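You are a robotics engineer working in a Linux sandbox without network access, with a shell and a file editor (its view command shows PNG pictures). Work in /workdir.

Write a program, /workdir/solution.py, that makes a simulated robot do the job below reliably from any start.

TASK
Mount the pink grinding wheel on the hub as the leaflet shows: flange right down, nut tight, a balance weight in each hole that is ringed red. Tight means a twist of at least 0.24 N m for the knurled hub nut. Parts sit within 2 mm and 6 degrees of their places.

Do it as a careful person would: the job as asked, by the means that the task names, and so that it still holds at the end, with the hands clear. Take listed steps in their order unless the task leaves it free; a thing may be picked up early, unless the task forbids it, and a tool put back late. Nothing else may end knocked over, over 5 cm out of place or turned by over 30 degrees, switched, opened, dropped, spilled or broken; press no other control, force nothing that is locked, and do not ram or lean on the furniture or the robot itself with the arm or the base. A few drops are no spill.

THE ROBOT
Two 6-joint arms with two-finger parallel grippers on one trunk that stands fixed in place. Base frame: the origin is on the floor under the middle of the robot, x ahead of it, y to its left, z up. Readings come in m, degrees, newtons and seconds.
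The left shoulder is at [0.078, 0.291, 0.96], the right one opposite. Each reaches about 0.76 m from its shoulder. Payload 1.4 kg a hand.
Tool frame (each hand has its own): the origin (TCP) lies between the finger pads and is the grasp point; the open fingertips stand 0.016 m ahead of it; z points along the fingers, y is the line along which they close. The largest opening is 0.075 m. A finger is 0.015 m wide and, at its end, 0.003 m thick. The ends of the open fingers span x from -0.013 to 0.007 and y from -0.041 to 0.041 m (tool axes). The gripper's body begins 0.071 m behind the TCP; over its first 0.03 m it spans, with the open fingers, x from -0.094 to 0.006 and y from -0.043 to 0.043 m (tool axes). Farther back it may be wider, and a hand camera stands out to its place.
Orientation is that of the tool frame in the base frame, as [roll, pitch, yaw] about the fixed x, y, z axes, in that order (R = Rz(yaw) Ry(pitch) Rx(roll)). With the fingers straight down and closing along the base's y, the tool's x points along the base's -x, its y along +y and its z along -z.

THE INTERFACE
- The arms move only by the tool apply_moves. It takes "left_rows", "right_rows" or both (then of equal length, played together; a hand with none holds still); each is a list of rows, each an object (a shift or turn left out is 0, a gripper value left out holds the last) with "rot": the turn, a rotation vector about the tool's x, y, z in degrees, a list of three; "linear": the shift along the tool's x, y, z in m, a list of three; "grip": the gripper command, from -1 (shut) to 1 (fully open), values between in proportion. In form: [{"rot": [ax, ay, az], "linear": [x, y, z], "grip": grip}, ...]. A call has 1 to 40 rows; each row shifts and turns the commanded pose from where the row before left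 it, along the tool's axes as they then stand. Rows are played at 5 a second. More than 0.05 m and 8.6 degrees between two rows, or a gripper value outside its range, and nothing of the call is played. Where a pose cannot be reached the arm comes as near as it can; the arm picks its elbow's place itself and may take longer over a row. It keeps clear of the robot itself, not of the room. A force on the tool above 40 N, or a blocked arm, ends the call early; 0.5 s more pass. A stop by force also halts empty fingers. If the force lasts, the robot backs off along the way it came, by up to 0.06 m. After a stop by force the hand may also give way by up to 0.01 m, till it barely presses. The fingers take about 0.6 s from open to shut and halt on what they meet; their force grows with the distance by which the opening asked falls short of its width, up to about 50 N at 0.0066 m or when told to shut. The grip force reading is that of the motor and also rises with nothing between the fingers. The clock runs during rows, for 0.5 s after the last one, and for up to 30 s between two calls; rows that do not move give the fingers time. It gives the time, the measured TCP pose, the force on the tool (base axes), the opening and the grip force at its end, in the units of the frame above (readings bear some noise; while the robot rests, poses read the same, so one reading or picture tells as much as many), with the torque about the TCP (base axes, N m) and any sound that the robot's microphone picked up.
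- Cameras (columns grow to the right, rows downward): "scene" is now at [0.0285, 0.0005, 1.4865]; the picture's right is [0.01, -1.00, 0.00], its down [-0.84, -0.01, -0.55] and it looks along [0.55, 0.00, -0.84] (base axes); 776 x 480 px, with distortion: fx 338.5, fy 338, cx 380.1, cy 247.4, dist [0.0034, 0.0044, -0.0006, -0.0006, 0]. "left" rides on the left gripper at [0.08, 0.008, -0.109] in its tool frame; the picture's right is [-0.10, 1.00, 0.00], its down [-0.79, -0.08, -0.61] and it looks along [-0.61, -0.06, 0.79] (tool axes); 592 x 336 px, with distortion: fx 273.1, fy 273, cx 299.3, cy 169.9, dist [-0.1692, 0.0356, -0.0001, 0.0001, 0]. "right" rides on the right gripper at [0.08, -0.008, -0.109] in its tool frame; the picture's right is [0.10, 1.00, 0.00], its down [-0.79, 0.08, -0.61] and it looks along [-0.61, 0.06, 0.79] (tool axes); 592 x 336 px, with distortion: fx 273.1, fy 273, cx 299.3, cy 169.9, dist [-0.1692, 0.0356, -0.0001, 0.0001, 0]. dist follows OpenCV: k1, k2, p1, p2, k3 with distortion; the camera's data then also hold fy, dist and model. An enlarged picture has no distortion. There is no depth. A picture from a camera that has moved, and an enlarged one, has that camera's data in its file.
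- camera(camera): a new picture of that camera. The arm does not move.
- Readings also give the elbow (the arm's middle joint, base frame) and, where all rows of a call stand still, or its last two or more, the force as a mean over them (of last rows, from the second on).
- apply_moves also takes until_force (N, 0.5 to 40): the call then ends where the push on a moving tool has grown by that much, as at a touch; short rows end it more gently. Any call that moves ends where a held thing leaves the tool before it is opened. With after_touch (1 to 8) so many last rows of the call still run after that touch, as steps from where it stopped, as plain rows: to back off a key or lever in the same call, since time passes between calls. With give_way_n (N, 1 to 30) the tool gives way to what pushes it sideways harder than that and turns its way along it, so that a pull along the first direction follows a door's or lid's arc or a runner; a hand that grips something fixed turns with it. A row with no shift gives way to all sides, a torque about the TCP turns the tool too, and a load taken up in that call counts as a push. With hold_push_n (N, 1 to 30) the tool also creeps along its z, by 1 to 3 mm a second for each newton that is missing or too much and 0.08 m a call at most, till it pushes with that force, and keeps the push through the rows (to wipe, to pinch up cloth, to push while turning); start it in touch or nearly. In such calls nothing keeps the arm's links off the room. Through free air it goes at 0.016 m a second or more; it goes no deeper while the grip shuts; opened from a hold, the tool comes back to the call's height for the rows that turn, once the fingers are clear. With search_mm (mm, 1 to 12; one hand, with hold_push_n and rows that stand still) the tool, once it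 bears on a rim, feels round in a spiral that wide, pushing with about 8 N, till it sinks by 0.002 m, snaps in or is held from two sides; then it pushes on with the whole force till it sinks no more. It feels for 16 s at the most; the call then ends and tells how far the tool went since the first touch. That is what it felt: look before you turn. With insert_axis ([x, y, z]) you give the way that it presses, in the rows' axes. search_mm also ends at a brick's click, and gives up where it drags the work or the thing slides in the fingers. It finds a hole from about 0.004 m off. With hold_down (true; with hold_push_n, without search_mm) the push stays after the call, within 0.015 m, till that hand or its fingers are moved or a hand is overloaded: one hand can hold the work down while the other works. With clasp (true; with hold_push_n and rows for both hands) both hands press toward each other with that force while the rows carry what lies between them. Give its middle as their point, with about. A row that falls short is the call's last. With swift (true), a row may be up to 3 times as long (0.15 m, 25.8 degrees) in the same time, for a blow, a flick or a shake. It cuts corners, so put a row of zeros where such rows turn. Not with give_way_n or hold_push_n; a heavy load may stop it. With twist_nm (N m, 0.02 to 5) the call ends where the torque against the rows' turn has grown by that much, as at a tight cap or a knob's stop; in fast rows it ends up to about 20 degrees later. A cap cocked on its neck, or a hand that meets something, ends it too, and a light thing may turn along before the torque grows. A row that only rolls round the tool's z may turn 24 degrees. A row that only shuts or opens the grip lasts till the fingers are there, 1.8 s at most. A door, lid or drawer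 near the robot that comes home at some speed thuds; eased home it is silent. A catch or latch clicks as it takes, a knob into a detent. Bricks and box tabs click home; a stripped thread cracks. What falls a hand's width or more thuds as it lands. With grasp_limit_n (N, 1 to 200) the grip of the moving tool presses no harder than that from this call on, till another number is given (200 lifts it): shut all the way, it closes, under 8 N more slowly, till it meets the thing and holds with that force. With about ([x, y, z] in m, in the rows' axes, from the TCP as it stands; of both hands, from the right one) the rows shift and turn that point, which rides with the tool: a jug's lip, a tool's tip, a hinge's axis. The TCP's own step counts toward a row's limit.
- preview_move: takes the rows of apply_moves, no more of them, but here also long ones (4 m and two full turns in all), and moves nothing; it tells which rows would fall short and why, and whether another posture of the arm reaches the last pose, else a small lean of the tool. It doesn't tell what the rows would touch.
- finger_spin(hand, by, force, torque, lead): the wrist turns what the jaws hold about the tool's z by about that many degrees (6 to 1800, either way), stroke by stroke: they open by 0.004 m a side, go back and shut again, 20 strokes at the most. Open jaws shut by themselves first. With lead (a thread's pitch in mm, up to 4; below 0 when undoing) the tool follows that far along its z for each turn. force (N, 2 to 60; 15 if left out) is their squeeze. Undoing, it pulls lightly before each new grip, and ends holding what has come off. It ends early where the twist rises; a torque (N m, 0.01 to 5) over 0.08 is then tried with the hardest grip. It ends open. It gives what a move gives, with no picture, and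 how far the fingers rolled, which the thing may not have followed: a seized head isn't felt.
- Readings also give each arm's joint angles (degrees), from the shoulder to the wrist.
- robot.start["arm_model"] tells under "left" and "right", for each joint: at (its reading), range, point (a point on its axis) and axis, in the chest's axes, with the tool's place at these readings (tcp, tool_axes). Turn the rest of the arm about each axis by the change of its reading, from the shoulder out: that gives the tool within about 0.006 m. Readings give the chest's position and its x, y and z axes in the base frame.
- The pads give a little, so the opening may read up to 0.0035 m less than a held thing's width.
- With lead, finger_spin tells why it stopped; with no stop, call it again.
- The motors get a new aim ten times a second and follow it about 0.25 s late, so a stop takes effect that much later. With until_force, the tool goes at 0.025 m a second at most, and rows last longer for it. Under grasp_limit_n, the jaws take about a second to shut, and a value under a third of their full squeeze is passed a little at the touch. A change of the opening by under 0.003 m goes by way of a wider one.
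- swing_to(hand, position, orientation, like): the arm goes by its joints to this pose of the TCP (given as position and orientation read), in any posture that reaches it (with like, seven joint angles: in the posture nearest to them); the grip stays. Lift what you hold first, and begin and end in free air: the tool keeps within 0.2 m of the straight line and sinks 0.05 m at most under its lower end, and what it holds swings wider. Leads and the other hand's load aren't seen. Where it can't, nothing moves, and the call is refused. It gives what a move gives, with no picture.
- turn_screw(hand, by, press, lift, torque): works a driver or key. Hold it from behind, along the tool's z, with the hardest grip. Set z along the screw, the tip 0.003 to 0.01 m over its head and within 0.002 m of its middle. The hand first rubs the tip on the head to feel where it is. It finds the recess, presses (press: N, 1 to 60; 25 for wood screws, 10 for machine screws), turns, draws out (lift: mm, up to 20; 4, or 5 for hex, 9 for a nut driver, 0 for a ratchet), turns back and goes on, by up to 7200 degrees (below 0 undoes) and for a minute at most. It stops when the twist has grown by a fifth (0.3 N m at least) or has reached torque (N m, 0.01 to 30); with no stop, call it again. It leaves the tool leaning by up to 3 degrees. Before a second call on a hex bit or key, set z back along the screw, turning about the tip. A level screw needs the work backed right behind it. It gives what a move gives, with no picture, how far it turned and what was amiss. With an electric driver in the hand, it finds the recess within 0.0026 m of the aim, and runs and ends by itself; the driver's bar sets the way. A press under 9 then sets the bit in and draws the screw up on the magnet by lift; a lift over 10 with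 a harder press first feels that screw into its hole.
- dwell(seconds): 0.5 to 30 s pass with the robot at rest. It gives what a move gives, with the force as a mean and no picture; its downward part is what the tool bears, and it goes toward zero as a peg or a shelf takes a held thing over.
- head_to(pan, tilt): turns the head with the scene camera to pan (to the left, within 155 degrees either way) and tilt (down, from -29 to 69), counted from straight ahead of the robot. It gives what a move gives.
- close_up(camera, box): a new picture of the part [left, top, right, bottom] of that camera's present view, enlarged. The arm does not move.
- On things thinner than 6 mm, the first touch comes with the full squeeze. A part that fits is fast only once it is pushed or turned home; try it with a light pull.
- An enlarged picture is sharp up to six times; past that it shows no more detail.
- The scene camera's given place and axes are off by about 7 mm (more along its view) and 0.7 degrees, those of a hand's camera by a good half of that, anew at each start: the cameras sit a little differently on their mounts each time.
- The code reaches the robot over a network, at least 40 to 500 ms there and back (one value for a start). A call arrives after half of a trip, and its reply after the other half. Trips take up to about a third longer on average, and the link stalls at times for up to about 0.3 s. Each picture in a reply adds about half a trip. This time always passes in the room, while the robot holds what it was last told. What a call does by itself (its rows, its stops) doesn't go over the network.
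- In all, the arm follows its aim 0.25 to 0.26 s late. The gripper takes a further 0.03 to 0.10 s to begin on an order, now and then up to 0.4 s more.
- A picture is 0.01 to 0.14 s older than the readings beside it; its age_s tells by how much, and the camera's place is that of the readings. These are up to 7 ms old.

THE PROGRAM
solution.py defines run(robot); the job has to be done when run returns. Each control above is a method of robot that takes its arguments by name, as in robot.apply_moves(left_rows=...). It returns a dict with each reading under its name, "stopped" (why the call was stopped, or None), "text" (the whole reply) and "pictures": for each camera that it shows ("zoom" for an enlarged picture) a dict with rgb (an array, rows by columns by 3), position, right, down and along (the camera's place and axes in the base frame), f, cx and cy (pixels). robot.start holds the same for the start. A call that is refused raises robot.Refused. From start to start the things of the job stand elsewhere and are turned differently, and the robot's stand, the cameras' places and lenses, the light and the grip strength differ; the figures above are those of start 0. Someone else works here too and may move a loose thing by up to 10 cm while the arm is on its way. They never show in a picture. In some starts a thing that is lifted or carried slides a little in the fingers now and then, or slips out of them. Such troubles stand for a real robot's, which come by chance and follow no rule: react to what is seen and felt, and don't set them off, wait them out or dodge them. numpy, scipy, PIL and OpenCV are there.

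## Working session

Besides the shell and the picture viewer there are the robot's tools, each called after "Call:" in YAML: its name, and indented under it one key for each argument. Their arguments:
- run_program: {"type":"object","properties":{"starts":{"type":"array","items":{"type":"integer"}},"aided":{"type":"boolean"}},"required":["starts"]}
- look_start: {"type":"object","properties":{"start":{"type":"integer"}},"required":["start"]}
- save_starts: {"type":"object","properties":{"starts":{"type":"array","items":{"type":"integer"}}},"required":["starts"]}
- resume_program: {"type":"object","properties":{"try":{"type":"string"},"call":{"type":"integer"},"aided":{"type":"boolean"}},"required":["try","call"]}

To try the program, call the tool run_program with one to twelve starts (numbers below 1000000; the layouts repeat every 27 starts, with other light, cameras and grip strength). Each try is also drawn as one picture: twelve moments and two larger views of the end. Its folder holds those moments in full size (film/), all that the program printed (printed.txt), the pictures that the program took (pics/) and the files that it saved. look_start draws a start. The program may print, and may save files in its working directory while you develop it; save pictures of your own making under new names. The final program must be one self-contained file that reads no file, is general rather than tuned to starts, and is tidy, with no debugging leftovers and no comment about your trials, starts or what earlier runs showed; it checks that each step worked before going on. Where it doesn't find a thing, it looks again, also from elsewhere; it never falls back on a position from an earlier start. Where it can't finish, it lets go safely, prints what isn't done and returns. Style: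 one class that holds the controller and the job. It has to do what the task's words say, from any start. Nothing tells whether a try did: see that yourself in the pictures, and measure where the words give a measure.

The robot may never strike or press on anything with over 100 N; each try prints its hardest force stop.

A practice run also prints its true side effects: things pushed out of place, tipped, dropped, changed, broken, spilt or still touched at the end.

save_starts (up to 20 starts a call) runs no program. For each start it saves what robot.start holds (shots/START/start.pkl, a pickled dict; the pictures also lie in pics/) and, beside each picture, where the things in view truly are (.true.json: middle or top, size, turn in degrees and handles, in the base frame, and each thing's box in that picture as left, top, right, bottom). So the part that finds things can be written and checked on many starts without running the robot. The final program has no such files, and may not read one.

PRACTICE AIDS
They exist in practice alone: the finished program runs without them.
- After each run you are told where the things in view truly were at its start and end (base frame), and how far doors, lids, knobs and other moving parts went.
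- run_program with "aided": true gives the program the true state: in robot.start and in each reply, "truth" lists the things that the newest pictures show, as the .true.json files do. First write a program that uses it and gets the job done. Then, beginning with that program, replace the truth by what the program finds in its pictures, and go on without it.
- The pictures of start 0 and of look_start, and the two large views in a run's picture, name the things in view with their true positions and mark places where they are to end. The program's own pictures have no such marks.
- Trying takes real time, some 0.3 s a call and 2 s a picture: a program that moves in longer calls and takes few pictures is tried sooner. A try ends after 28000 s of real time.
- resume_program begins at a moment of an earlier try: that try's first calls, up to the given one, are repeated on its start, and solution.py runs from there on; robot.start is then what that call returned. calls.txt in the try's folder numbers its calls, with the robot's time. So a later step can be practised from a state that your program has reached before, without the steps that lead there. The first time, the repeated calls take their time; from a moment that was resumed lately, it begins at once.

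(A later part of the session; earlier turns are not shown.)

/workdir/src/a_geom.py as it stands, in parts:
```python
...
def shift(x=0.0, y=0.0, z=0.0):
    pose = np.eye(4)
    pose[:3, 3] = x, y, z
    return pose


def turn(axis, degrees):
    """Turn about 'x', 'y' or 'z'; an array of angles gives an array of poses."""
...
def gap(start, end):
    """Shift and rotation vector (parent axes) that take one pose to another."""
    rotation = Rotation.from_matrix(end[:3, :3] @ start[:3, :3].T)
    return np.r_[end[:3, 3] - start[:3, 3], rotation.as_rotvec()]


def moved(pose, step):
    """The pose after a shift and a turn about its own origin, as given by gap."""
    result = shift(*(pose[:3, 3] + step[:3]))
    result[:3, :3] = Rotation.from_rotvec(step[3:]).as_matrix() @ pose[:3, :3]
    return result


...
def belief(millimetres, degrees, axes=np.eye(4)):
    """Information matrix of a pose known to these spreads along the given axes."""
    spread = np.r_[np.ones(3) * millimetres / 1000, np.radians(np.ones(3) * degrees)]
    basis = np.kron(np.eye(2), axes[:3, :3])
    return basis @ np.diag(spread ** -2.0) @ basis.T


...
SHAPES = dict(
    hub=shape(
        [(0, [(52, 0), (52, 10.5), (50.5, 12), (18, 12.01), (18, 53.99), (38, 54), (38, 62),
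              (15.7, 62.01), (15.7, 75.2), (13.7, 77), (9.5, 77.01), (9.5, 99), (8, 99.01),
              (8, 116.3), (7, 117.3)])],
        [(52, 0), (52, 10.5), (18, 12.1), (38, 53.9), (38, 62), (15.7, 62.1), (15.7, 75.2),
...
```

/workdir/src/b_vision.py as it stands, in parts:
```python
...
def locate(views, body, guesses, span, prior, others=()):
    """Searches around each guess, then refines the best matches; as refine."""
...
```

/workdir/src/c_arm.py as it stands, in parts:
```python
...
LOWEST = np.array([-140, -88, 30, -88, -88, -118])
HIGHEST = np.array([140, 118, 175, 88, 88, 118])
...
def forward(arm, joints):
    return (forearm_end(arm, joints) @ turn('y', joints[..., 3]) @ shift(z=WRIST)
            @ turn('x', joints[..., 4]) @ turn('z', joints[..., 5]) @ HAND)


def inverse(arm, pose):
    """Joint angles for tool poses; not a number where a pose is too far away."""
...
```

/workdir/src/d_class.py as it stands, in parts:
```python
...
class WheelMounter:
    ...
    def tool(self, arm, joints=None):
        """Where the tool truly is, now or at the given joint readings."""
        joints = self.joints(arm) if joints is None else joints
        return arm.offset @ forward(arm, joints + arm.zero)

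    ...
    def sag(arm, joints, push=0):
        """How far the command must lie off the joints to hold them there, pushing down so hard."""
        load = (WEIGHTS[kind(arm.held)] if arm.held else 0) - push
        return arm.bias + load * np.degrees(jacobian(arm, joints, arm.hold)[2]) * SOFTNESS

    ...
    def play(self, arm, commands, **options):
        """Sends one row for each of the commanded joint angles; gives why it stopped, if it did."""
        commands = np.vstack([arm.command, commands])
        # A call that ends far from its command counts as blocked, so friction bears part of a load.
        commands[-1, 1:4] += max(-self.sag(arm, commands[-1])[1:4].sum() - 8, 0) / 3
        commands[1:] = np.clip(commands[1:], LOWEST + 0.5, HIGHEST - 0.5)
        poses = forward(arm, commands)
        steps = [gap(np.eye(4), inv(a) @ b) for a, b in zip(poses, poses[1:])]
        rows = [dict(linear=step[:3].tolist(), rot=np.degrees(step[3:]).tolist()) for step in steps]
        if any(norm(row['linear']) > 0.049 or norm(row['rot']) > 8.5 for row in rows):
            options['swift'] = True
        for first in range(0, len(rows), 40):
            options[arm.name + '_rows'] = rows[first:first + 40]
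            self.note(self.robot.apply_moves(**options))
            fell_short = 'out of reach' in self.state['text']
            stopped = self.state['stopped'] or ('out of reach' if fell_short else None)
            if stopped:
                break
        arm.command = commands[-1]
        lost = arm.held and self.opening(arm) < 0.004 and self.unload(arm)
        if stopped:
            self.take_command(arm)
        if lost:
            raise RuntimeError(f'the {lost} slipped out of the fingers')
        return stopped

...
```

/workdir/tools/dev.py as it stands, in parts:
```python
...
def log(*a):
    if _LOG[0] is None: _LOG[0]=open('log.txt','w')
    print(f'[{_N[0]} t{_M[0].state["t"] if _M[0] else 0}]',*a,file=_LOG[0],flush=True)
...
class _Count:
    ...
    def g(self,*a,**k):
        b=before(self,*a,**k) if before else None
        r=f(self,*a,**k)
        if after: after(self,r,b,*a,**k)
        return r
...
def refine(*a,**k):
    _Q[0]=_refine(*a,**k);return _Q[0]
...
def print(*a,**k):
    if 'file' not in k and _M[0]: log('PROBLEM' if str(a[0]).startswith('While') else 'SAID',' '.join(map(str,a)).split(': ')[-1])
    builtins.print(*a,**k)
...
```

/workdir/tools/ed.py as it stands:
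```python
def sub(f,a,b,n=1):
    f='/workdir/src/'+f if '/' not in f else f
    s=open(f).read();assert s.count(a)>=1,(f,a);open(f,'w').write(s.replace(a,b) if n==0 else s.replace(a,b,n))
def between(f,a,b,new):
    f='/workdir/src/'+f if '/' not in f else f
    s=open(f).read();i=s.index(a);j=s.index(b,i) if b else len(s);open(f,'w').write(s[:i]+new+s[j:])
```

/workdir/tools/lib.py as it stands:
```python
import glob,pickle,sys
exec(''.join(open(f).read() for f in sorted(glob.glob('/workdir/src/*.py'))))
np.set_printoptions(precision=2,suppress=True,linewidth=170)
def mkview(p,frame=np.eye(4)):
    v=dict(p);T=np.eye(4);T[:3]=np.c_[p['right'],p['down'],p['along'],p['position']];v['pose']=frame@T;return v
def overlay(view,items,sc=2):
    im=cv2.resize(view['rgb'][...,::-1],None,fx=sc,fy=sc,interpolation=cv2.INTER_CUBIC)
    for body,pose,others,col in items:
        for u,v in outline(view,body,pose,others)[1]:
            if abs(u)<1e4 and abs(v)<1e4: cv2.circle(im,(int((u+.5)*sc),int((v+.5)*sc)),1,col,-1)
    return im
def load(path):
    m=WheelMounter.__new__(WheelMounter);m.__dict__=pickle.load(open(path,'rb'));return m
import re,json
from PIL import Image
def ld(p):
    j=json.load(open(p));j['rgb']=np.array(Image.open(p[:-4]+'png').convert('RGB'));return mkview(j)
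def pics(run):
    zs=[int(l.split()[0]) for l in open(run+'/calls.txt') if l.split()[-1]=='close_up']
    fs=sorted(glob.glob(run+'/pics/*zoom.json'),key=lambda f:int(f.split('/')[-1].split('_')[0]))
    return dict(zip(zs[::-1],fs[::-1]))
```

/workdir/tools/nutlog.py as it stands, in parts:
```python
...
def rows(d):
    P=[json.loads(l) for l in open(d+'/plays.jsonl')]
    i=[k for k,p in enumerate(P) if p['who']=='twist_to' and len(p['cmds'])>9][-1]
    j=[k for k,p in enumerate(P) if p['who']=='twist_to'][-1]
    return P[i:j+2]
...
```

View /tmp/a.png

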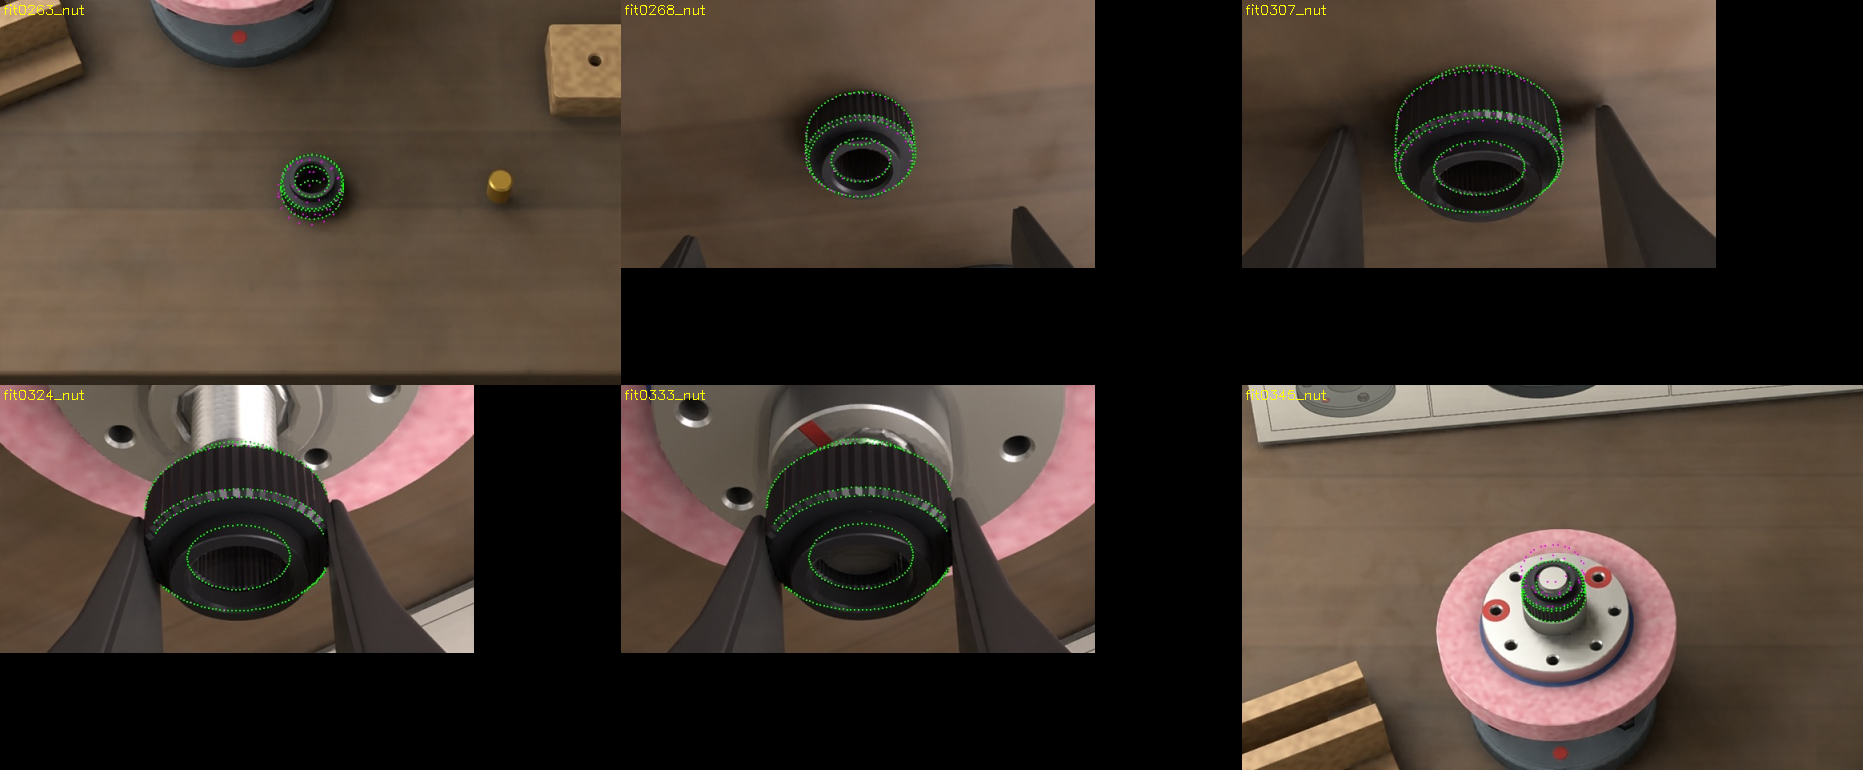

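```bash
cd /workdir && mkdir -p data/nut216 && cp runs/091_start216/cp0265_nut.pkl data/cp/s216_265.pkl; cp runs/091_start210/cp0268_nut.pkl data/cp/s210_268.pkl; cp runs/091_start210/cp0913_nut.pkl data/cp/s210_913.pkl; grep -n "BACKLASH\|ROUGHNESS\|SOFTNESS" src/c_arm.py; cat > /tmp/t.py <<'E'
import json,numpy as np
np.set_printoptions(precision=1,suppress=True,linewidth=200,floatmode='fixed')
P=[json.loads(l) for l in open('runs/091_start210/plays.jsonl')]
for p in P:
    if 570<p['n']<660 or 720<p['n']<745 or 895<p['n']<905:
        c=np.array(p['cmds']);b=np.array(p['before']);a=np.array(p['after'])
        print(p['n'],p['who'][:6],len(c),'from',b[1:4],'min2 %.1f'%c[:,2].min(),'cmd',c[-1,1:4],'after',a[1:4],'a-c',(a-c[-1])[1:4],'F',p['F'])
E
python3 /tmp/t.py
```

```text
14:BACKLASH = np.array([0.17, 0, 0, 0, 0.1, 0.07])    # the motors' play to either side
15:SOFTNESS = np.array([0.72, 0.72, 0.72, 5.7, 5.7, 5.7])    # degrees for a newton metre
16:ROUGHNESS = np.array([0.05, 0.13, 0.16, 0.04, 0.04, 0.5])    # scatter of the smallest steps
571 twist_ 30 from [50.8 57.3 70.1] min2 55.9 cmd [52.1 55.9 71.0] after [50.9 57.0 69.6] a-c [-1.2  1.1 -1.3] F [-5.8, 1.4, 0.9]
572 ease 3 from [50.9 57.0 69.6] min2 56.3 cmd [50.4 57.1 69.6] after [50.9 56.8 69.6] a-c [ 0.6 -0.3 -0.0] F [0.3, 0.3, -0.5]
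574 follow 31 from [51.0 56.7 69.7] min2 55.6 cmd [50.5 56.7 70.6] after [51.0 57.2 69.8] a-c [ 0.5  0.5 -0.8] F [-0.5, 0.3, -1.5]
577 tap 7 from [51.0 57.2 69.8] min2 57.3 cmd [50.4 57.3 69.9] after [50.4 57.8 69.9] a-c [ 0.0  0.6 -0.0] F [-1.5, 1.0, 0.1]
581 twist_ 30 from [50.5 57.6 69.7] min2 56.2 cmd [51.9 56.2 70.8] after [50.3 58.0 68.7] a-c [-1.5  1.8 -2.1] F [-4.0, 0.8, 0.5]
582 ease 3 from [50.3 58.0 68.7] min2 56.8 cmd [49.8 58.1 68.8] after [50.2 58.1 68.6] a-c [ 0.4  0.0 -0.3] F [3.1, -2.0, 0.6]
584 follow 31 from [50.2 58.1 68.6] min2 55.9 cmd [50.2 57.1 70.3] after [50.3 58.4 69.3] a-c [ 0.1  1.3 -1.0] F [6.1, -3.5, 0.9]
587 tap 7 from [50.3 58.4 69.3] min2 56.1 cmd [49.8 58.0 69.6] after [50.2 59.0 69.6] a-c [0.5 1.0 0.0] F [0.3, -0.8, -1.1]
590 tap 7 from [50.2 59.0 69.6] min2 55.8 cmd [49.7 58.1 69.9] after [50.2 59.1 68.8] a-c [ 0.5  1.0 -1.2] F [3.6, -2.3, 0.0]
593 tap 7 from [50.2 59.1 68.8] min2 55.4 cmd [49.7 58.1 69.1] after [50.2 59.3 69.0] a-c [ 0.5  1.2 -0.1] F [3.7, -2.1, -0.1]
596 follow 6 from [50.2 59.3 69.0] min2 56.7 cmd [49.7 57.9 69.7] after [50.3 58.8 69.2] a-c [ 0.6  1.0 -0.5] F [3.9, -2.1, 0.0]
599 tap 7 from [50.3 58.8 69.2] min2 54.7 cmd [49.8 57.9 69.5] after [50.3 59.7 68.7] a-c [ 0.5  1.8 -0.8] F [6.8, -3.3, 0.6]
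602 follow 6 from [50.3 59.7 68.7] min2 56.1 cmd [49.8 57.4 69.9] after [50.2 58.8 69.1] a-c [ 0.4  1.3 -0.9] F [0.1, -0.3, -1.1]
605 tap 7 from [50.2 58.8 69.1] min2 54.3 cmd [49.7 58.0 69.5] after [50.2 58.9 69.6] a-c [0.5 0.9 0.2] F [1.8, -0.1, 0.4]
608 tap 7 from [50.2 58.9 69.6] min2 53.9 cmd [49.7 58.0 70.0] after [50.2 59.0 69.1] a-c [ 0.6  1.0 -0.9] F [6.3, -1.7, 0.8]
611 tap 7 from [50.2 59.0 69.1] min2 53.4 cmd [49.7 57.9 69.5] after [50.2 59.6 69.1] a-c [ 0.5  1.8 -0.4] F [4.7, -2.8, -0.3]
614 follow 6 from [50.2 59.6 69.1] min2 56.1 cmd [49.7 57.5 69.9] after [50.1 59.3 69.1] a-c [ 0.5  1.8 -0.8] F [0.5, -1.1, 0.1]
617 follow 5 from [50.1 59.3 69.1] min2 56.1 cmd [49.6 57.5 69.5] after [50.1 59.0 69.0] a-c [ 0.4  1.5 -0.5] F [4.6, -2.6, 1.0]
620 tap 7 from [50.1 59.0 69.0] min2 52.9 cmd [49.6 58.0 69.4] after [50.0 58.4 69.5] a-c [0.5 0.5 0.1] F [6.0, -3.0, 1.4]
624 twist_ 30 from [50.1 58.5 68.8] min2 53.7 cmd [52.6 53.7 72.5] after [51.0 56.9 69.8] a-c [-1.6  3.2 -2.7] F [-8.3, 2.5, -0.4]
625 ease 3 from [51.0 56.9 69.8] min2 54.6 cmd [50.5 56.3 70.2] after [51.0 56.5 69.8] a-c [ 0.6  0.2 -0.4] F [7.6, -3.5, 1.8]
627 follow 32 from [51.0 57.4 69.8] min2 53.4 cmd [50.9 54.9 71.9] after [50.9 57.0 70.5] a-c [-0.0  2.1 -1.4] F [5.6, -2.9, 0.7]
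630 tap 7 from [50.9 57.0 70.5] min2 50.6 cmd [50.4 56.0 71.1] after [50.8 57.7 71.0] a-c [ 0.4  1.7 -0.1] F [1.2, -1.0, -1.1]
633 tap 7 from [50.8 57.7 71.0] min2 50.7 cmd [50.4 56.1 71.5] after [50.9 57.4 70.5] a-c [ 0.6  1.2 -1.0] F [6.7, -3.6, 0.7]
636 tap 7 from [50.9 57.4 70.5] min2 50.5 cmd [50.5 56.0 71.0] after [50.9 58.2 70.0] a-c [ 0.4  2.3 -1.1] F [8.4, -3.2, 0.3]
639 follow 6 from [50.9 58.2 70.0] min2 54.1 cmd [50.4 55.7 71.2] after [50.8 57.7 70.2] a-c [ 0.4  2.0 -1.0] F [0.4, -1.6, -1.3]
642 tap 7 from [50.8 57.7 70.2] min2 50.5 cmd [50.3 56.1 70.8] after [50.7 56.4 71.7] a-c [0.4 0.3 0.9] F [-3.1, 0.9, -0.9]
645 follow 5 from [50.7 56.4 71.7] min2 55.6 cmd [50.3 55.6 71.0] after [50.7 56.3 70.0] a-c [ 0.4  0.8 -1.0] F [6.3, -2.6, 1.7]
648 tap 7 from [50.7 56.3 70.0] min2 55.6 cmd [50.2 55.6 70.7] after [50.7 58.4 69.9] a-c [ 0.5  2.9 -0.8] F [2.1, -1.0, -0.1]
651 follow 6 from [50.7 58.4 69.9] min2 54.2 cmd [50.3 55.8 71.2] after [50.7 58.1 70.1] a-c [ 0.5  2.3 -1.1] F [1.3, -0.2, -1.3]
654 follow 5 from [50.7 58.1 70.1] min2 54.0 cmd [50.3 55.7 71.3] after [50.7 56.7 70.3] a-c [ 0.4  1.1 -1.0] F [3.1, -2.1, 0.3]
658 twist_ 31 from [50.8 56.6 70.6] min2 52.7 cmd [52.8 52.7 73.2] after [50.7 56.9 69.9] a-c [-2.1  4.1 -3.3] F [-4.4, 0.1, 0.4]
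659 ease 3 from [50.7 56.9 69.9] min2 53.8 cmd [50.2 55.9 70.6] after [50.3 57.2 69.4] a-c [ 0.1  1.3 -1.2] F [11.1, -5.9, 5.1]
723 follow 6 from [49.0 61.5 67.9] min2 54.9 cmd [48.9 57.3 70.6] after [48.9 61.6 67.7] a-c [-0.0  4.4 -2.8] F [9.3, -4.1, 0.5]
726 follow 6 from [48.9 61.6 67.7] min2 55.0 cmd [48.8 57.4 70.4] after [48.3 62.7 66.9] a-c [-0.5  5.2 -3.5] F [9.1, -3.8, -0.1]
729 follow 6 from [48.3 62.7 66.9] min2 55.9 cmd [48.3 58.4 69.6] after [48.3 62.7 66.9] a-c [ 0.0  4.2 -2.7] F [2.7, -2.4, 0.2]
732 follow 6 from [48.3 62.7 66.9] min2 56.0 cmd [48.3 58.5 69.6] after [48.0 63.1 66.6] a-c [-0.3  4.6 -3.0] F [6.6, -4.0, -0.1]
735 follow 6 from [48.0 63.1 66.6] min2 56.5 cmd [48.0 59.0 69.0] after [47.4 63.8 65.9] a-c [-0.6  4.8 -3.1] F [7.9, -4.3, 1.0]
738 follow 6 from [47.4 63.8 65.9] min2 57.6 cmd [47.4 60.1 67.9] after [47.2 64.5 65.2] a-c [-0.2  4.5 -2.7] F [8.7, -4.0, 0.4]
741 follow 6 from [47.2 64.5 65.2] min2 58.0 cmd [47.2 60.5 67.8] after [46.8 64.8 65.1] a-c [-0.4  4.3 -2.7] F [6.7, -3.4, 0.2]
744 follow 6 from [46.8 64.8 65.1] min2 58.9 cmd [46.7 61.4 67.1] after [46.8 64.4 65.2] a-c [ 0.1  3.1 -1.9] F [3.9, -2.3, -0.9]
898 follow 6 from [44.3 69.7 59.9] min2 63.0 cmd [44.8 65.5 62.9] after [43.9 70.8 58.9] a-c [-0.8  5.3 -4.0] F [9.0, -4.2, -0.7]
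901 twist_ 32 from [43.9 70.8 57.3] min2 49.6 cmd [54.7 49.6 76.4] after [49.4 60.4 61.5] a-c [ -5.2  10.8 -14.9] F [-7.8, 2.9, -4.5]
903 follow 10 from [49.4 59.4 62.1] min2 50.2 cmd [48.2 52.5 70.4] after [48.0 52.2 70.9] a-c [-0.2 -0.3  0.5] F [2.7, -1.1, 1.9]
904 follow 24 from [48.0 52.2 70.9] min2 53.0 cmd [-4.6 83.1 81.6] after [-5.1 85.3 82.0] a-c [-0.5  2.2  0.5] F [-1.8, -0.9, -3.1]
```

```bash
cd /workdir && sed -n '581p;584p' runs/091_start210/calls.txt | cut -c1-300; cat > /tmp/t.py <<'E'
exec(open('tools/lib.py').read())
m=load('data/cp/s210_268.pkl');arm=m.arms[0]
P=[p for p in map(json.loads,open('runs/091_start210/plays.jsonl')) if 505<p['n']<900]
def sim(f):
    T=forward(arm,np.array(P[0]['c0']));out=[]
    for p in P:
        c=np.vstack([p['c0'],p['cmds']]);poses=forward(arm,c)
        for a,b in zip(poses,poses[1:]):
            s=gap(np.eye(4),inv(a)@b);l,r=f(s[:3],np.degrees(s[3:]))
            T=T@moved(np.eye(4),np.r_[l,np.radians(r)])
        if p['n'] in(574,584,625,659,723,744,898): out.append((inverse(arm,T)-c[-1])[:4].round(1).tolist())
    return out
for name,f in dict(none=lambda l,r:(l,r),l4=lambda l,r:(l.round(4),r),l3=lambda l,r:(l.round(3),r),r1=lambda l,r:(l,r.round(1)),
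   dead=lambda l,r:(l*(norm(l)>1e-4),r),dead5=lambda l,r:(l*(norm(l)>5e-4),r),
   after=lambda l,r:(Rotation.from_rotvec(r,degrees=True).apply(l),r),mid=lambda l,r:(Rotation.from_rotvec(r/2,degrees=True).apply(l),r)).items(): print(name,sim(f))
p=[p for p in P if p['n']==624][0];c=np.vstack([p['c0'],p['cmds']]);poses=forward(arm,c)
print(np.array([np.r_[(s:=gap(np.eye(4),inv(a)@b))[:3]*1000,np.degrees(s[3:])] for a,b in zip(poses,poses[1:])]))
E
python3 /tmp/t.py
```

```text
581 918.2 s apply_moves
584 927.6 s apply_moves
none [[-0.0, 0.0, 0.0, -0.0], [-0.0, 0.0, -0.0, -0.0], [-0.0, 0.0, 0.0, -0.0], [-0.0, -0.0, 0.0, -0.0], [-0.0, -0.0, 0.0, -0.0], [-0.0, 0.0, 0.0, -0.0], [-0.0, 0.0, 0.0, -0.0]]
l4 [[-0.1, -0.1, 0.8, -0.7], [-0.0, -0.4, 1.5, -1.1], [-0.0, -0.3, 1.5, -1.1], [0.0, -0.8, 2.4, -1.6], [-0.0, -1.9, 4.6, -2.7], [0.0, -1.8, 4.3, -2.5], [0.1, -2.3, 5.4, -3.1]]
l3 [[1.0, -5.0, 7.1, -2.0], [1.1, -6.6, 9.5, -2.8], [1.9, -6.4, 9.7, -3.6], [1.7, -7.4, 11.5, -4.4], [0.3, -10.7, 17.1, -6.4], [0.4, -10.0, 15.0, -4.9], [1.9, -9.8, 14.6, -4.4]]
r1 [[-0.1, -1.2, 2.1, -2.0], [-0.1, -1.2, 2.2, -2.1], [0.0, -1.6, 2.9, -2.3], [-0.1, -2.4, 4.3, -3.6], [-0.5, -3.3, 6.0, -5.2], [-0.3, -2.9, 5.1, -4.5], [-1.0, -3.8, 6.9, -6.4]]
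dead [[-0.0, 0.0, 0.0, -0.0], [-0.0, 0.0, 0.0, -0.0], [-0.0, 0.0, 0.0, -0.0], [-0.0, 0.0, 0.0, -0.0], [0.0, 0.0, 0.0, -0.0], [0.0, 0.0, 0.0, -0.0], [-0.0, 0.0, 0.0, -0.0]]
dead5 [[2.4, -1.3, 2.2, -0.5], [2.7, -2.0, 3.4, -0.9], [3.0, -2.7, 4.7, -2.5], [3.5, -2.5, 4.1, -2.3], [4.3, -2.8, 4.6, -1.0], [4.4, -2.6, 4.1, -0.8], [5.4, -3.0, 4.7, -0.7]]
after [[-0.5, -9.4, 10.8, -1.4], [-0.7, -11.0, 11.9, -1.0], [-0.7, -16.8, 13.0, 4.0], [-0.8, -22.9, 13.8, 9.3], [-2.3, -28.6, 15.4, 12.9], [-2.2, -28.8, 14.1, 14.3], [-3.0, -36.1, 12.7, 22.8]]
mid [[-0.2, -4.9, 5.8, -1.0], [-0.3, -5.7, 6.5, -0.9], [-0.3, -9.0, 7.9, 1.1], [-0.3, -12.7, 9.8, 2.9], [-1.0, -16.1, 12.1, 3.9], [-1.0, -16.1, 11.4, 4.6], [-1.2, -20.9, 13.3, 7.4]]
[[  1.12  -3.27   4.29   1.2    0.97  -6.99]
 [  2.45  -1.26  13.83  -0.44   0.31  -4.27]
 [  0.14  -0.5   -0.05  -1.24   0.04  -7.05]
 [  0.16  -0.49  -0.05  -1.24   0.05  -7.05]
 [  0.15  -0.5   -0.04  -1.24   0.04  -7.05]
 [  0.15  -0.49  -0.04  -1.24   0.04  -7.05]
 [  3.25   1.38  -0.5   -1.18   0.05  -6.7 ]
 [  2.52   1.28  -0.38  -1.19   0.07  -6.77]
 [  0.18  -0.49  -0.04  -1.24   0.05  -7.05]
 [  0.18  -0.49  -0.03  -1.24   0.05  -7.05]
 [  0.18  -0.47  -0.03  -1.24   0.05  -7.05]
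 [  0.18  -0.48  -0.02  -1.24   0.05  -7.05]
 [  0.17  -0.47  -0.02  -1.24   0.05  -7.05]
 [  0.17  -0.47  -0.01  -1.24   0.05  -7.05]
 [ 13.48  -1.05  -2.86  -0.59   3.24  -3.8 ]
 [  0.15  -0.5   -0.01  -1.24   0.05  -7.05]
 [  0.15  -0.49  -0.02  -1.24   0.05  -7.05]
 [  0.17  -0.49  -0.01  -1.24   0.05  -7.05]
 [  0.18  -0.49  -0.01  -1.24   0.05  -7.05]
 [  0.18  -0.49  -0.02  -1.24   0.05  -7.05]
 [-12.96  -7.64 -11.16   1.2   -2.32  -3.5 ]
 [  0.15  -0.46  -0.    -1.24   0.04  -7.05]
 [  0.15  -0.46  -0.    -1.24   0.04  -7.05]
 [  0.14  -0.46  -0.    -1.24   0.04  -7.05]
 [  0.15  -0.46  -0.01  -1.24   0.04  -7.04]
 [  0.15  -0.46  -0.01  -1.24   0.04  -7.05]
 [  0.15  -0.46  -0.    -1.24   0.04  -7.05]
 [  0.15  -0.46  -0.01  -1.24   0.04  -7.05]
 [  0.     0.     0.    -0.     0.    -0.  ]
 [  0.     0.     0.    -0.     0.    -0.  ]]
```

```bash
cd /workdir && cat > /tmp/p.py <<'E'
exec(open('tools/ed.py').read())
between('d_class.py',"        commands = np.vstack([arm.command, commands])\n        # A call","        if any(norm(row","""        commands, aim, rows = np.vstack(commands), forward(arm, arm.command), []
        # A call that ends far from its command counts as blocked, so friction bears part of a load.
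        commands[-1, 1:4] += max(-self.sag(arm, commands[-1])[1:4].sum() - 8, 0) / 3
        for pose in forward(arm, np.clip(commands, LOWEST + 0.5, HIGHEST - 0.5)):
            step = np.round(gap(np.eye(4), inv(aim) @ pose) / FINEST)
            step *= FINEST * (np.abs(step).max() > 1)    # the rest is carried over to the next row
            rows.append(dict(linear=step[:3].tolist(), rot=np.degrees(step[3:]).tolist()))
            aim = aim @ moved(np.eye(4), step)
""")
sub('d_class.py',"        arm.command = commands[-1]\n","        arm.command = inverse(arm, aim)\n")
sub('c_arm.py',"ROUGHNESS = ","FINEST = np.repeat([0.0001, np.radians(0.01)], 3)    # the units to which a row is rounded\nROUGHNESS = ")
E
python3 /tmp/p.py; grep -n "self.play(" src/*.py | cut -c1-140; grep -n "^def inverse" -A26 src/c_arm.py | cut -d- -f2-; grep -n "^def moved" -A8 src/a_geom.py| cut -d- -f2-; grep -n "^def locate" -A32 src/b_vision.py | cut -d- -f2-; grep -n "^def tint" -A8 src/b_vision.py| cut -d- -f2-; grep -n "nut=\|^RED\|^BLUE\|STEEL" -A1 src/b_vision.py | head
```

```text
src/d_class.py:225:            stopped = self.play(arm, rows + rows[-1:] * 2 + [path[-1] + self.sag(arm, path[-1])])
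src/d_class.py:258:        self.play(arm, [rest] + rows, swift=True)
src/d_class.py:326:        self.play(arm, self.pace(arm, command, 0.1) + [command])
src/d_class.py:334:        self.play(arm, start + (end - start) * np.minimum(rows / 18, 1) + self.sag(arm, end, push)
src/d_class.py:340:        self.play(arm, self.pace(arm, joints + self.sag(arm, joints), 0.3))
src/h_nut.py:38:        stopped = self.play(arm, rows, twist_nm=limit)
31:def inverse(arm, pose):
    """Joint angles for tool poses; not a number where a pose is too far away."""
    x, y, z = np.moveaxis((pose @ inv(HAND))[..., :3, 3] - arm.base, -1, 0)
    swing = np.arctan2(y, x)
    local = turn('z', -np.degrees(swing)) @ pose
    pitch = (np.arctan2(local[..., 0, 2], local[..., 2, 2]) + 0.5) % (2 * np.pi) - 0.5
    out, up = np.hypot(x, y) - SHOULDER - WRIST * np.sin(pitch), z - WRIST * np.cos(pitch)
    link = np.hypot(FOREARM, CRANK)
    with np.errstate(invalid='ignore'):
        bend = np.arccos((out ** 2 + up ** 2 - UPPER_ARM ** 2 - link ** 2) / (2 * UPPER_ARM * link))
    shoulder = np.arctan2(out, up) - np.arctan2(np.sin(bend), UPPER_ARM / link + np.cos(bend))
    elbow = bend + np.arctan2(CRANK, FOREARM)
    return np.degrees(np.stack([swing, shoulder, elbow, pitch - shoulder - elbow,
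                                -np.arcsin(np.clip(local[..., 1, 2], -1, 1)),
                                np.arctan2(local[..., 1, 0], local[..., 1, 1])], -1))


def margin(joints):
    """Degrees to the nearest joint limit."""
    return np.nan_to_num(np.minimum(joints - LOWEST, HIGHEST - joints).min(-1), nan=-90)


def pedestal_gap(arm, joints):
    """How far the forearm's end is from where the robot's guard for its own base stops it."""
    beyond = forearm_end(arm, joints)[..., [0, 2], 3] - (0.15, 0.845)
    return norm(np.maximum(beyond, 0), axis=-1) - 0.06

49:def moved(pose, step):
    """The pose after a shift and a turn about its own origin, as given by gap."""
    result = shift(*(pose[:3, 3] + step[:3]))
    result[:3, :3] = Rotation.from_rotvec(step[3:]).as_matrix() @ pose[:3, :3]
    return result


def tilt(pose):
    return np.degrees(np.arccos(np.clip(pose[2, 2], -1, 1)))
167:def locate(views, body, guesses, span, prior, others=()):
    """Searches around each guess, then refines the best matches; as refine."""
    found = [(score, pose, guess) for guess in guesses
             for score, pose in slide(views[0], body, guess, span, others)]
    found = sorted(found, key=lambda match: -match[0])[:3] or [(0, guesses[0], guesses[0])]
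    return max((refine(views, body, pose, guess, prior, others) for _, pose, guess in found),
               key=lambda fit: fit[1])


def tint(view, mix, blur=1.0):
    """A mix of the logarithms of red, green and blue, counted from the picture's median."""
    smooth = cv2.GaussianBlur(view['rgb'].astype(np.float32), (0, 0), blur)
    values = np.log(smooth + 10) @ np.float32(mix)
    return values - np.median(values)


def patch(view, pixels):
    """Mask of the convex patch around pixels."""
    mask = np.zeros(view['rgb'].shape[:2], np.uint8)
    cv2.fillConvexPoly(mask, cv2.convexHull(np.int32(pixels)), 1)
    return cv2.dilate(mask, np.ones((7, 7), np.uint8)) > 0


def spots(values, size, count):
    """Pixels of the strongest blobs of about that radius."""
    blob, around = [cv2.GaussianBlur(values, (0, 0), size * share) for share in (0.5, 1.5)]
    score = blob - around
    for _ in range(count):
        _, strength, _, pixel = cv2.minMaxLoc(score)
        if strength > 0.04:
            yield pixel
        cv2.circle(score, pixel, int(2 * size), 0, -1)

176:def tint(view, mix, blur=1.0):
    """A mix of the logarithms of red, green and blue, counted from the picture's median."""
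    smooth = cv2.GaussianBlur(view['rgb'].astype(np.float32), (0, 0), blur)
    values = np.log(smooth + 10) @ np.float32(mix)
    return values - np.median(values)


def patch(view, pixels):
    """Mask of the convex patch around pixels."""
4:RED, BLUE, YELLOW = (1, -2, 1), (-1, 0, 1), (-1, 3, -2)    # see tint
5:STEEL, WOOD = (-1, 0, 2), (-1, 3.5, -2)
6-
```

```bash
cd /workdir && grep -n "nut" src/a_geom.py src/b_vision.py; sed -n '/^def outline/,/^def locate/p' src/b_vision.py; cat > /tmp/t.py <<'E'
exec(open('tools/lib.py').read())
import os
body=SHAPES['nut'];FL=shift(z=.016)@turn('x',180)
for run in sorted(glob.glob('runs/091_*')+glob.glob('runs/085_*')):
    if not os.path.exists(run+'/pics') or not glob.glob(run+'/cp*.pkl'): continue
    P=pics(run);L=open(run+'/log.txt').read();cps=sorted(glob.glob(run+'/cp0*.pkl'));out=[]
    for c in cps[:5]:
        n=int(c.split('/cp')[1][:4]);m=load(c)
        if 'nut' not in m.poses or m.poses['nut'][2,3]>.8: continue
        ks=[int(k) for k in re.findall(r'\[(\d+) t\S+\]   fit nut',L) if int(k)<=n]
        v=ld(P[ks[-1]]);v['pose']=m.scene['pose'];g=shift(*m.poses['nut'][:2,3],m.bench)
        r=[locate([v],body,[g@F],.015,belief((30,30,4),(1.5,1.5,30)))[1] for F in(np.eye(4),FL)]
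        out.append('%d: %.2f/%.2f'%(ks[-1],*r))
    print(run[5:],'  '.join(out))
E
python3 /tmp/t.py
```

```text
src/a_geom.py:1:"""Mounts the grinding wheel, flange, nut and balance weights on the hub.
src/a_geom.py:115:    nut=shape(
def outline(view, body, pose, others=()):
    """Points on a shape's visible edges, their pixels and the edges' normals there."""
    eye = carry(inv(pose), view['pose'][:3, 3]) * 1000
    density = view['f'] / norm(eye) / 5
    points, tangents, lines = [], [], list(body['lines'])
    for r, z, x, y in body['rings']:
        a = np.linspace(0, 2 * np.pi, int(np.clip(2 * np.pi * r * density, 10, 140)), False)
        points.append(np.c_[x + r * np.cos(a), y + r * np.sin(a), z + 0 * a])
        tangents.append(np.c_[-np.sin(a), np.cos(a), 0 * a])
    for r, low, high in body['sides']:
        for side in (-1, 1):
            a = np.arctan2(eye[1], eye[0]) + side * np.arccos(r / max(r, norm(eye[:2])))
            lines.append([(r * np.cos(a), r * np.sin(a), z) for z in (low, high)])
    for corners in map(np.array, lines):
        for a, b in zip(corners, corners[1:]):
            count = int(np.clip(norm(b - a) * density, 2, 30))
            points.append(np.linspace(a, b, count + 2)[1:-1])
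            tangents.append(np.tile((b - a) / norm(b - a), (count, 1)))
    points = carry(pose, np.vstack(points) / 1000)
    shown = visible(view, points, [(body, pose), *others])
    points, tangents = points[shown], np.vstack(tangents)[shown] @ pose[:3, :3].T
    pixels = project(view, points)
    normals = (project(view, points + 1e-5 * tangents) - pixels)[:, ::-1] * (1, -1)
    return points, pixels, normals / (norm(normals, axis=1, keepdims=True) + 1e-12)


def toned(rgb):
    return cv2.GaussianBlur(16 * np.sqrt(rgb.astype(np.float32) + 8), (0, 0), 0.7)


def edge_offsets(view, pixels, normals, reach):
    """Distance along each normal to the likeliest edge, and that edge's weight."""
    if 'toned' not in view:
        view['toned'] = toned(view['rgb'])
    steps = np.arange(-reach - 1, reach + 1.1, 0.5)
    across = pixels[:, None] + normals[:, None] * steps[:, None]
    along = (normals[:, ::-1] * (1, -1))[:, None]
    colour = sum(sample(view['toned'], across + along * d) for d in (-2, 0, 2)) / 3
    slope = norm(colour[:, 2:] - colour[:, :-2], axis=2)
    before, here, after, steps = slope[:, :-2], slope[:, 1:-1], slope[:, 2:], steps[2:-2]
    peaks = (here > before) & (here >= after) & (here > 2.5)
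    best = (peaks * np.sqrt(here) * np.exp(-(steps / reach) ** 2)).argmax(1)
    at = np.arange(len(pixels)), best
    fine = 0.25 * (before - after)[at] / np.minimum((before + after - 2 * here)[at], -1e-6)
    return np.where(peaks[at], steps[best] + fine, 0), peaks[at] * np.minimum(here[at] / 10, 1)


def edge_equations(view, body, pose, others, reach):
    points, pixels, normals = outline(view, body, pose, others)
    height, width = view['rgb'].shape[:2]
    inside = ((pixels > 2) & (pixels < (width - 3, height - 3))).all(1)
    points, pixels, normals = points[inside], pixels[inside], normals[inside]
    if not len(points):
        return np.zeros((0, 6)), np.zeros(0), np.zeros(0)
    pull = np.stack([((project(view, points + step) - pixels) * normals).sum(1) * 1e6
                     for step in np.eye(3) * 1e-6], 1)
    return (np.c_[pull, np.cross(points - pose[:3, 3], pull)],
            *edge_offsets(view, pixels, normals, reach))


def refine(views, body, pose, expected, prior, others=(), reaches=(9, 7, 5, 4, 3, 2.5, 2.5)):
    """Fits a shape to the edges near it: pose, share of matched edge, information."""
    for reach in reaches:
        parts = [edge_equations(view, body, pose, others, reach) for view in views]
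        rows, offsets, weights = map(np.concatenate, zip(*parts))
        step = np.zeros(6)
        for spread in reach * np.array([0.5, 0.5, 0.25, 0.25, 0.25]):
            trust = weights / (1 + ((offsets - rows @ step) / spread) ** 2) ** 2 / spread
            information = rows.T @ (rows * trust[:, None])
            step = np.linalg.solve(information + prior,
                                   rows.T @ (trust * offsets) + prior @ gap(pose, expected))
        pose = moved(pose, step)
    matched = np.sqrt(weights) @ (np.abs(offsets - rows @ step) < 0.9)
    return pose, matched / (len(weights) + 10), information


def edge_maps(view):
    """At half size, how clearly an edge faces each of twelve directions."""
    if 'edges' not in view:
        image = toned(cv2.resize(view['rgb'], None, fx=0.5, fy=0.5, interpolation=cv2.INTER_AREA))
        dx, dy = cv2.Sobel(image, -1, 1, 0) / 8, cv2.Sobel(image, -1, 0, 1) / 8
        power = (dx ** 2 + dy ** 2).sum(2) + 1e-6
        shares = [((dx * np.cos(a) + dy * np.sin(a)) ** 2).sum(2) / power
                  for a in np.arange(12, dtype=np.float32) * np.float32(np.pi / 12)]
        view['edges'] = [cv2.GaussianBlur(share ** 4 * power / (power + 12), (0, 0), 1)
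                         for share in shares]
    return view['edges']


def slide(view, body, pose, span, others=()):
    """Best matches of a shape shifted across and along the view by up to span."""
    eye, axes = view['pose'][:3, 3], view['pose'][:3, :3]
    depth = (pose[:3, 3] - eye) @ axes[:, 2]
    half = int(np.clip(span * view['f'] / depth / 2, 2, 110))
    maps = [np.pad(edges, half, constant_values=0.15) for edges in edge_maps(view)]
    size, found = np.array(view['edges'][0].shape[::-1]), []
    count = min(int(span / depth / 0.03), 4)
    for scale in 1 + 0.03 * np.arange(-count, count + 1):
        scaled = shift(*(pose[:3, 3] - eye) * (scale - 1)) @ pose
        points, pixels, normals = outline(view, body, scaled, others)
        cells = np.round(pixels / 2 - 0.25).astype(int)
        inside = ((cells >= 0) & (cells < size)).all(1)
        if inside.sum() < 8:
            continue
        bins = np.round(np.arctan2(normals[:, 1], normals[:, 0]) / np.pi * 12).astype(int) % 12
        score = sum(maps[k][v:v + 2 * half + 1, u:u + 2 * half + 1]
                    for (u, v), k in zip(cells[inside], bins[inside])) / inside.sum()
        v, u = np.unravel_index(score.argmax(), score.shape)
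        metres = 2 * (points[inside].mean(0) - eye) @ axes[:, 2] / view['f']
        found.append((score.max(), shift(*axes[:, :2] @ (u - half, v - half) * metres) @ scaled))
    return found


def locate(views, body, guesses, span, prior, others=()):
085_start198 12: 0.77/0.47  57: 0.77/0.48  82: 0.77/0.46  145: 0.76/0.49  168: 0.76/0.48
085_start199 13: 0.74/0.47  118: 0.69/0.50  141: 0.70/0.49  175: 0.73/0.46  270: 0.71/0.48
085_start200 13: 0.67/0.53  104: 0.74/0.54  127: 0.72/0.51  155: 0.72/0.52  169: 0.73/0.50
085_start201 13: 0.62/0.42  112: 0.63/0.39  137: 0.66/0.40  214: 0.62/0.40
085_start202 12: 0.84/0.47  92: 0.84/0.43  196: 0.85/0.46
085_start203 12: 0.78/0.51  108: 0.72/0.49  133: 0.71/0.50  209: 0.73/0.47
085_start204 13: 0.72/0.45  155: 0.63/0.45  227: 0.64/0.47
085_start205 13: 0.70/0.44  112: 0.68/0.46  193: 0.69/0.49
085_start206 13: 0.66/0.49  113: 0.64/0.50  145: 0.65/0.50  159: 0.65/0.51  221: 0.66/0.51
085_start207 13: 0.71/0.48  116: 0.65/0.47  189: 0.65/0.46
085_start208 13: 0.73/0.50  119: 0.69/0.51  191: 0.68/0.52
085_start209 13: 0.76/0.44  93: 0.79/0.48  126: 0.76/0.47  195: 0.79/0.50
091_start210 13: 0.60/0.49  98: 0.65/0.47  136: 0.66/0.48  212: 0.60/0.46
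091_start211 13: 0.70/0.47  121: 0.70/0.47  220: 0.69/0.47
091_start212 13: 0.82/0.49  106: 0.86/0.47  129: 0.85/0.48  143: 0.86/0.48  216: 0.87/0.48
091_start213 12: 0.57/0.49  121: 0.62/0.45  152: 0.64/0.46  226: 0.62/0.46
091_start214 12: 0.62/0.51  118: 0.56/0.44  198: 0.55/0.44  215: 0.62/0.56  242: 0.67/0.66
091_start215 12: 0.60/0.48  109: 0.64/0.50  190: 0.63/0.50
091_start216 13: 0.71/0.51  108: 0.68/0.49  141: 0.66/0.46  168: 0.65/0.47  238: 0.64/0.47
091_start217 12: 0.69/0.47  104: 0.70/0.46  129: 0.72/0.46  166: 0.70/0.46  241: 0.71/0.45
091_start218 13: 0.77/0.50  114: 0.77/0.50  137: 0.76/0.49  160: 0.75/0.50  187: 0.72/0.50
091_start219 12: 0.75/0.42  55: 0.73/0.43  128: 0.73/0.41  212: 0.73/0.45
091_start220 13: 0.72/0.47  105: 0.72/0.50  204: 0.71/0.50
091_start221 13: 0.71/0.49  101: 0.63/0.47  124: 0.61/0.45  222: 0.63/0.48  236: 0.65/0.45
```

```bash
cd /workdir && sed -n 113,119p src/a_geom.py; cat > /tmp/t.py <<'E'
exec(open('tools/lib.py').read())
import os
body=SHAPES['nut'];FL=shift(z=.016)@turn('x',180)
for run in sorted(glob.glob('runs/091_*')+glob.glob('runs/085_*')):
    P=pics(run);L=open(run+'/log.txt').read();PL=[json.loads(l) for l in open(run+'/plays.jsonl')]
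    for n,side in re.findall(r"\[(\d+) t\S+\] PICK \['(\w+)', 'nut'",L):
        n=int(n);m=load(run+'/cp%04d_nut.pkl'%n);arm=m.arms[side=='right'];out=[]
        F=[(int(k),float(q),np.array(a.split(),float)/1000) for k,q,a in re.findall(r'\[(\d+) t\S+\]   fit nut q (\S+) .* at \[(.*?)\]',L)]
        k=[f[0] for f in F if f[0]<=n][-1]
        v=ld(P[k]);v['pose']=m.scene['pose'];g=shift(*m.poses['nut'][:2,3],m.bench)
        out.append('scene %.2f/%.2f'%tuple(locate([v],body,[g@X],.015,belief((30,30,4),(1.5,1.5,30)))[1] for X in(np.eye(4),FL)))
        for k,q,a in [f for f in F if n<f[0]<n+9]:
            if q<.45: break
            j=np.array([p for p in PL if p['n']<k and p['arm']==side][-1]['after'])
            v=ld(P[k]);v['pose']=m.tool(arm,j)@arm.lens['pose']
            s,q1,_=locate([v],body,[m.poses['nut']],.02,belief(15,1.5))
            o=s@shift(z=.0195)@turn('x',180)
            out.append('%d: %.2f/%.2f/%.2f'%(k,q1,refine([v],body,o,o,belief(15,1.5))[1],locate([v],body,[m.poses['nut']@FL],.02,belief(15,1.5))[1]))
        print(run[5:],'  '.join(out))
E
python3 /tmp/t.py
```

```text
        [(38, 0.6, 9.4), (16.5, 10.4, 21.4)],
        mark=(13, 22, 45)),
    nut=shape(
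        [(8.4, [(11.6, 0), (11.6, 4.99), (14.9, 5), (15.7, 5.7), (15.7, 15.1), (14.9, 16)])],
        [(8.56, -0.05), (11.7, 0.5), (15.8, 5.7), (15.8, 15.1), (15, 16.05), (8.56, 16.05)],
        [(15.9, 5.7, 15.1)]),
    weight=shape(
085_start198 scene 0.75/0.50  321: 0.80/0.60/0.61  324: 0.75/0.32/0.51  326: 0.77/0.32/0.32
085_start199 scene 0.71/0.48  275: 0.78/0.58/0.58  278: 0.73/0.31/0.50  280: 0.74/0.32/0.53
085_start200 scene 0.70/0.52  277: 0.69/0.46/0.45  280: 0.63/0.41/0.43  282: 0.61/0.42/0.43
085_start201 scene 0.62/0.40  219: 0.84/0.64/0.64  222: 0.73/0.36/0.53  224: 0.77/0.30/0.31
085_start202 scene 0.85/0.46  201: 0.75/0.55/0.55  204: 0.71/0.50/0.50  206: 0.74/0.31/0.48
085_start203 scene 0.73/0.47  214: 0.77/0.61/0.61  217: 0.73/0.37/0.51  219: 0.72/0.29/0.52
085_start204 scene 0.64/0.47  232: 0.85/0.54/0.54  235: 0.72/0.29/0.50  237: 0.74/0.28/0.51
085_start205 scene 0.69/0.49  198: 0.76/0.59/0.59  201: 0.73/0.35/0.50  203: 0.74/0.34/0.36
085_start206 scene 0.66/0.51  226: 0.73/0.55/0.56  229: 0.72/0.51/0.50  231: 0.70/0.30/0.32
085_start207 scene 0.65/0.46  194: 0.69/0.51/0.51  197: 0.65/0.51/0.51  199: 0.66/0.22/0.46
085_start208 scene 0.68/0.52  196: 0.80/0.57/0.58  199: 0.73/0.55/0.54  201: 0.74/0.38/0.49
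085_start209 scene 0.79/0.50  200: 0.73/0.53/0.54  203: 0.67/0.49/0.49  205: 0.68/0.51/0.52
091_start210 scene 0.60/0.46  217: 0.68/0.49/0.50  220: 0.67/0.48/0.47  222: 0.70/0.53/0.53
091_start211 scene 0.69/0.47  225: 0.82/0.60/0.60  228: 0.75/0.52/0.52  230: 0.72/0.32/0.32
091_start212 scene 0.87/0.48  221: 0.80/0.60/0.60  224: 0.75/0.56/0.56  226: 0.75/0.34/0.35
091_start213 scene 0.62/0.46  231: 0.76/0.57/0.56  234: 0.74/0.31/0.51  236: 0.73/0.36/0.50
091_start214 scene 0.55/0.44  203: 0.66/0.50/0.50
091_start214 scene 0.62/0.56  220: 0.80/0.59/0.60  223: 0.74/0.32/0.52  225: 0.74/0.27/0.49
091_start214 scene 0.67/0.66  247: 0.77/0.53/0.52  250: 0.72/0.53/0.53  252: 0.69/0.52/0.30
091_start215 scene 0.63/0.50  195: 0.77/0.61/0.61  198: 0.73/0.36/0.54  200: 0.76/0.32/0.31
091_start216 scene 0.64/0.47  243: 0.76/0.52/0.31  246: 0.75/0.21/0.33  248: 0.70/0.53/0.35
091_start216 scene 0.65/0.68  268: 0.66/0.63/0.65  271: 0.57/0.49/0.50  273: 0.58/0.53/0.53
091_start217 scene 0.71/0.45  246: 0.81/0.58/0.58  249: 0.74/0.36/0.54  251: 0.77/0.41/0.53
091_start218 scene 0.71/0.51  265: 0.75/0.56/0.55  268: 0.76/0.30/0.51  270: 0.75/0.25/0.29
091_start219 scene 0.73/0.45  217: 0.77/0.54/0.53  220: 0.73/0.38/0.52  222: 0.71/0.32/0.47
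091_start220 scene 0.71/0.50  209: 0.75/0.56/0.57  212: 0.69/0.50/0.50  214: 0.70/0.37/0.51
091_start221 scene 0.63/0.48
091_start221 scene 0.65/0.45  241: 0.75/0.52/0.56  244: 0.68/0.47/0.47  246: 0.68/0.47/0.47
```

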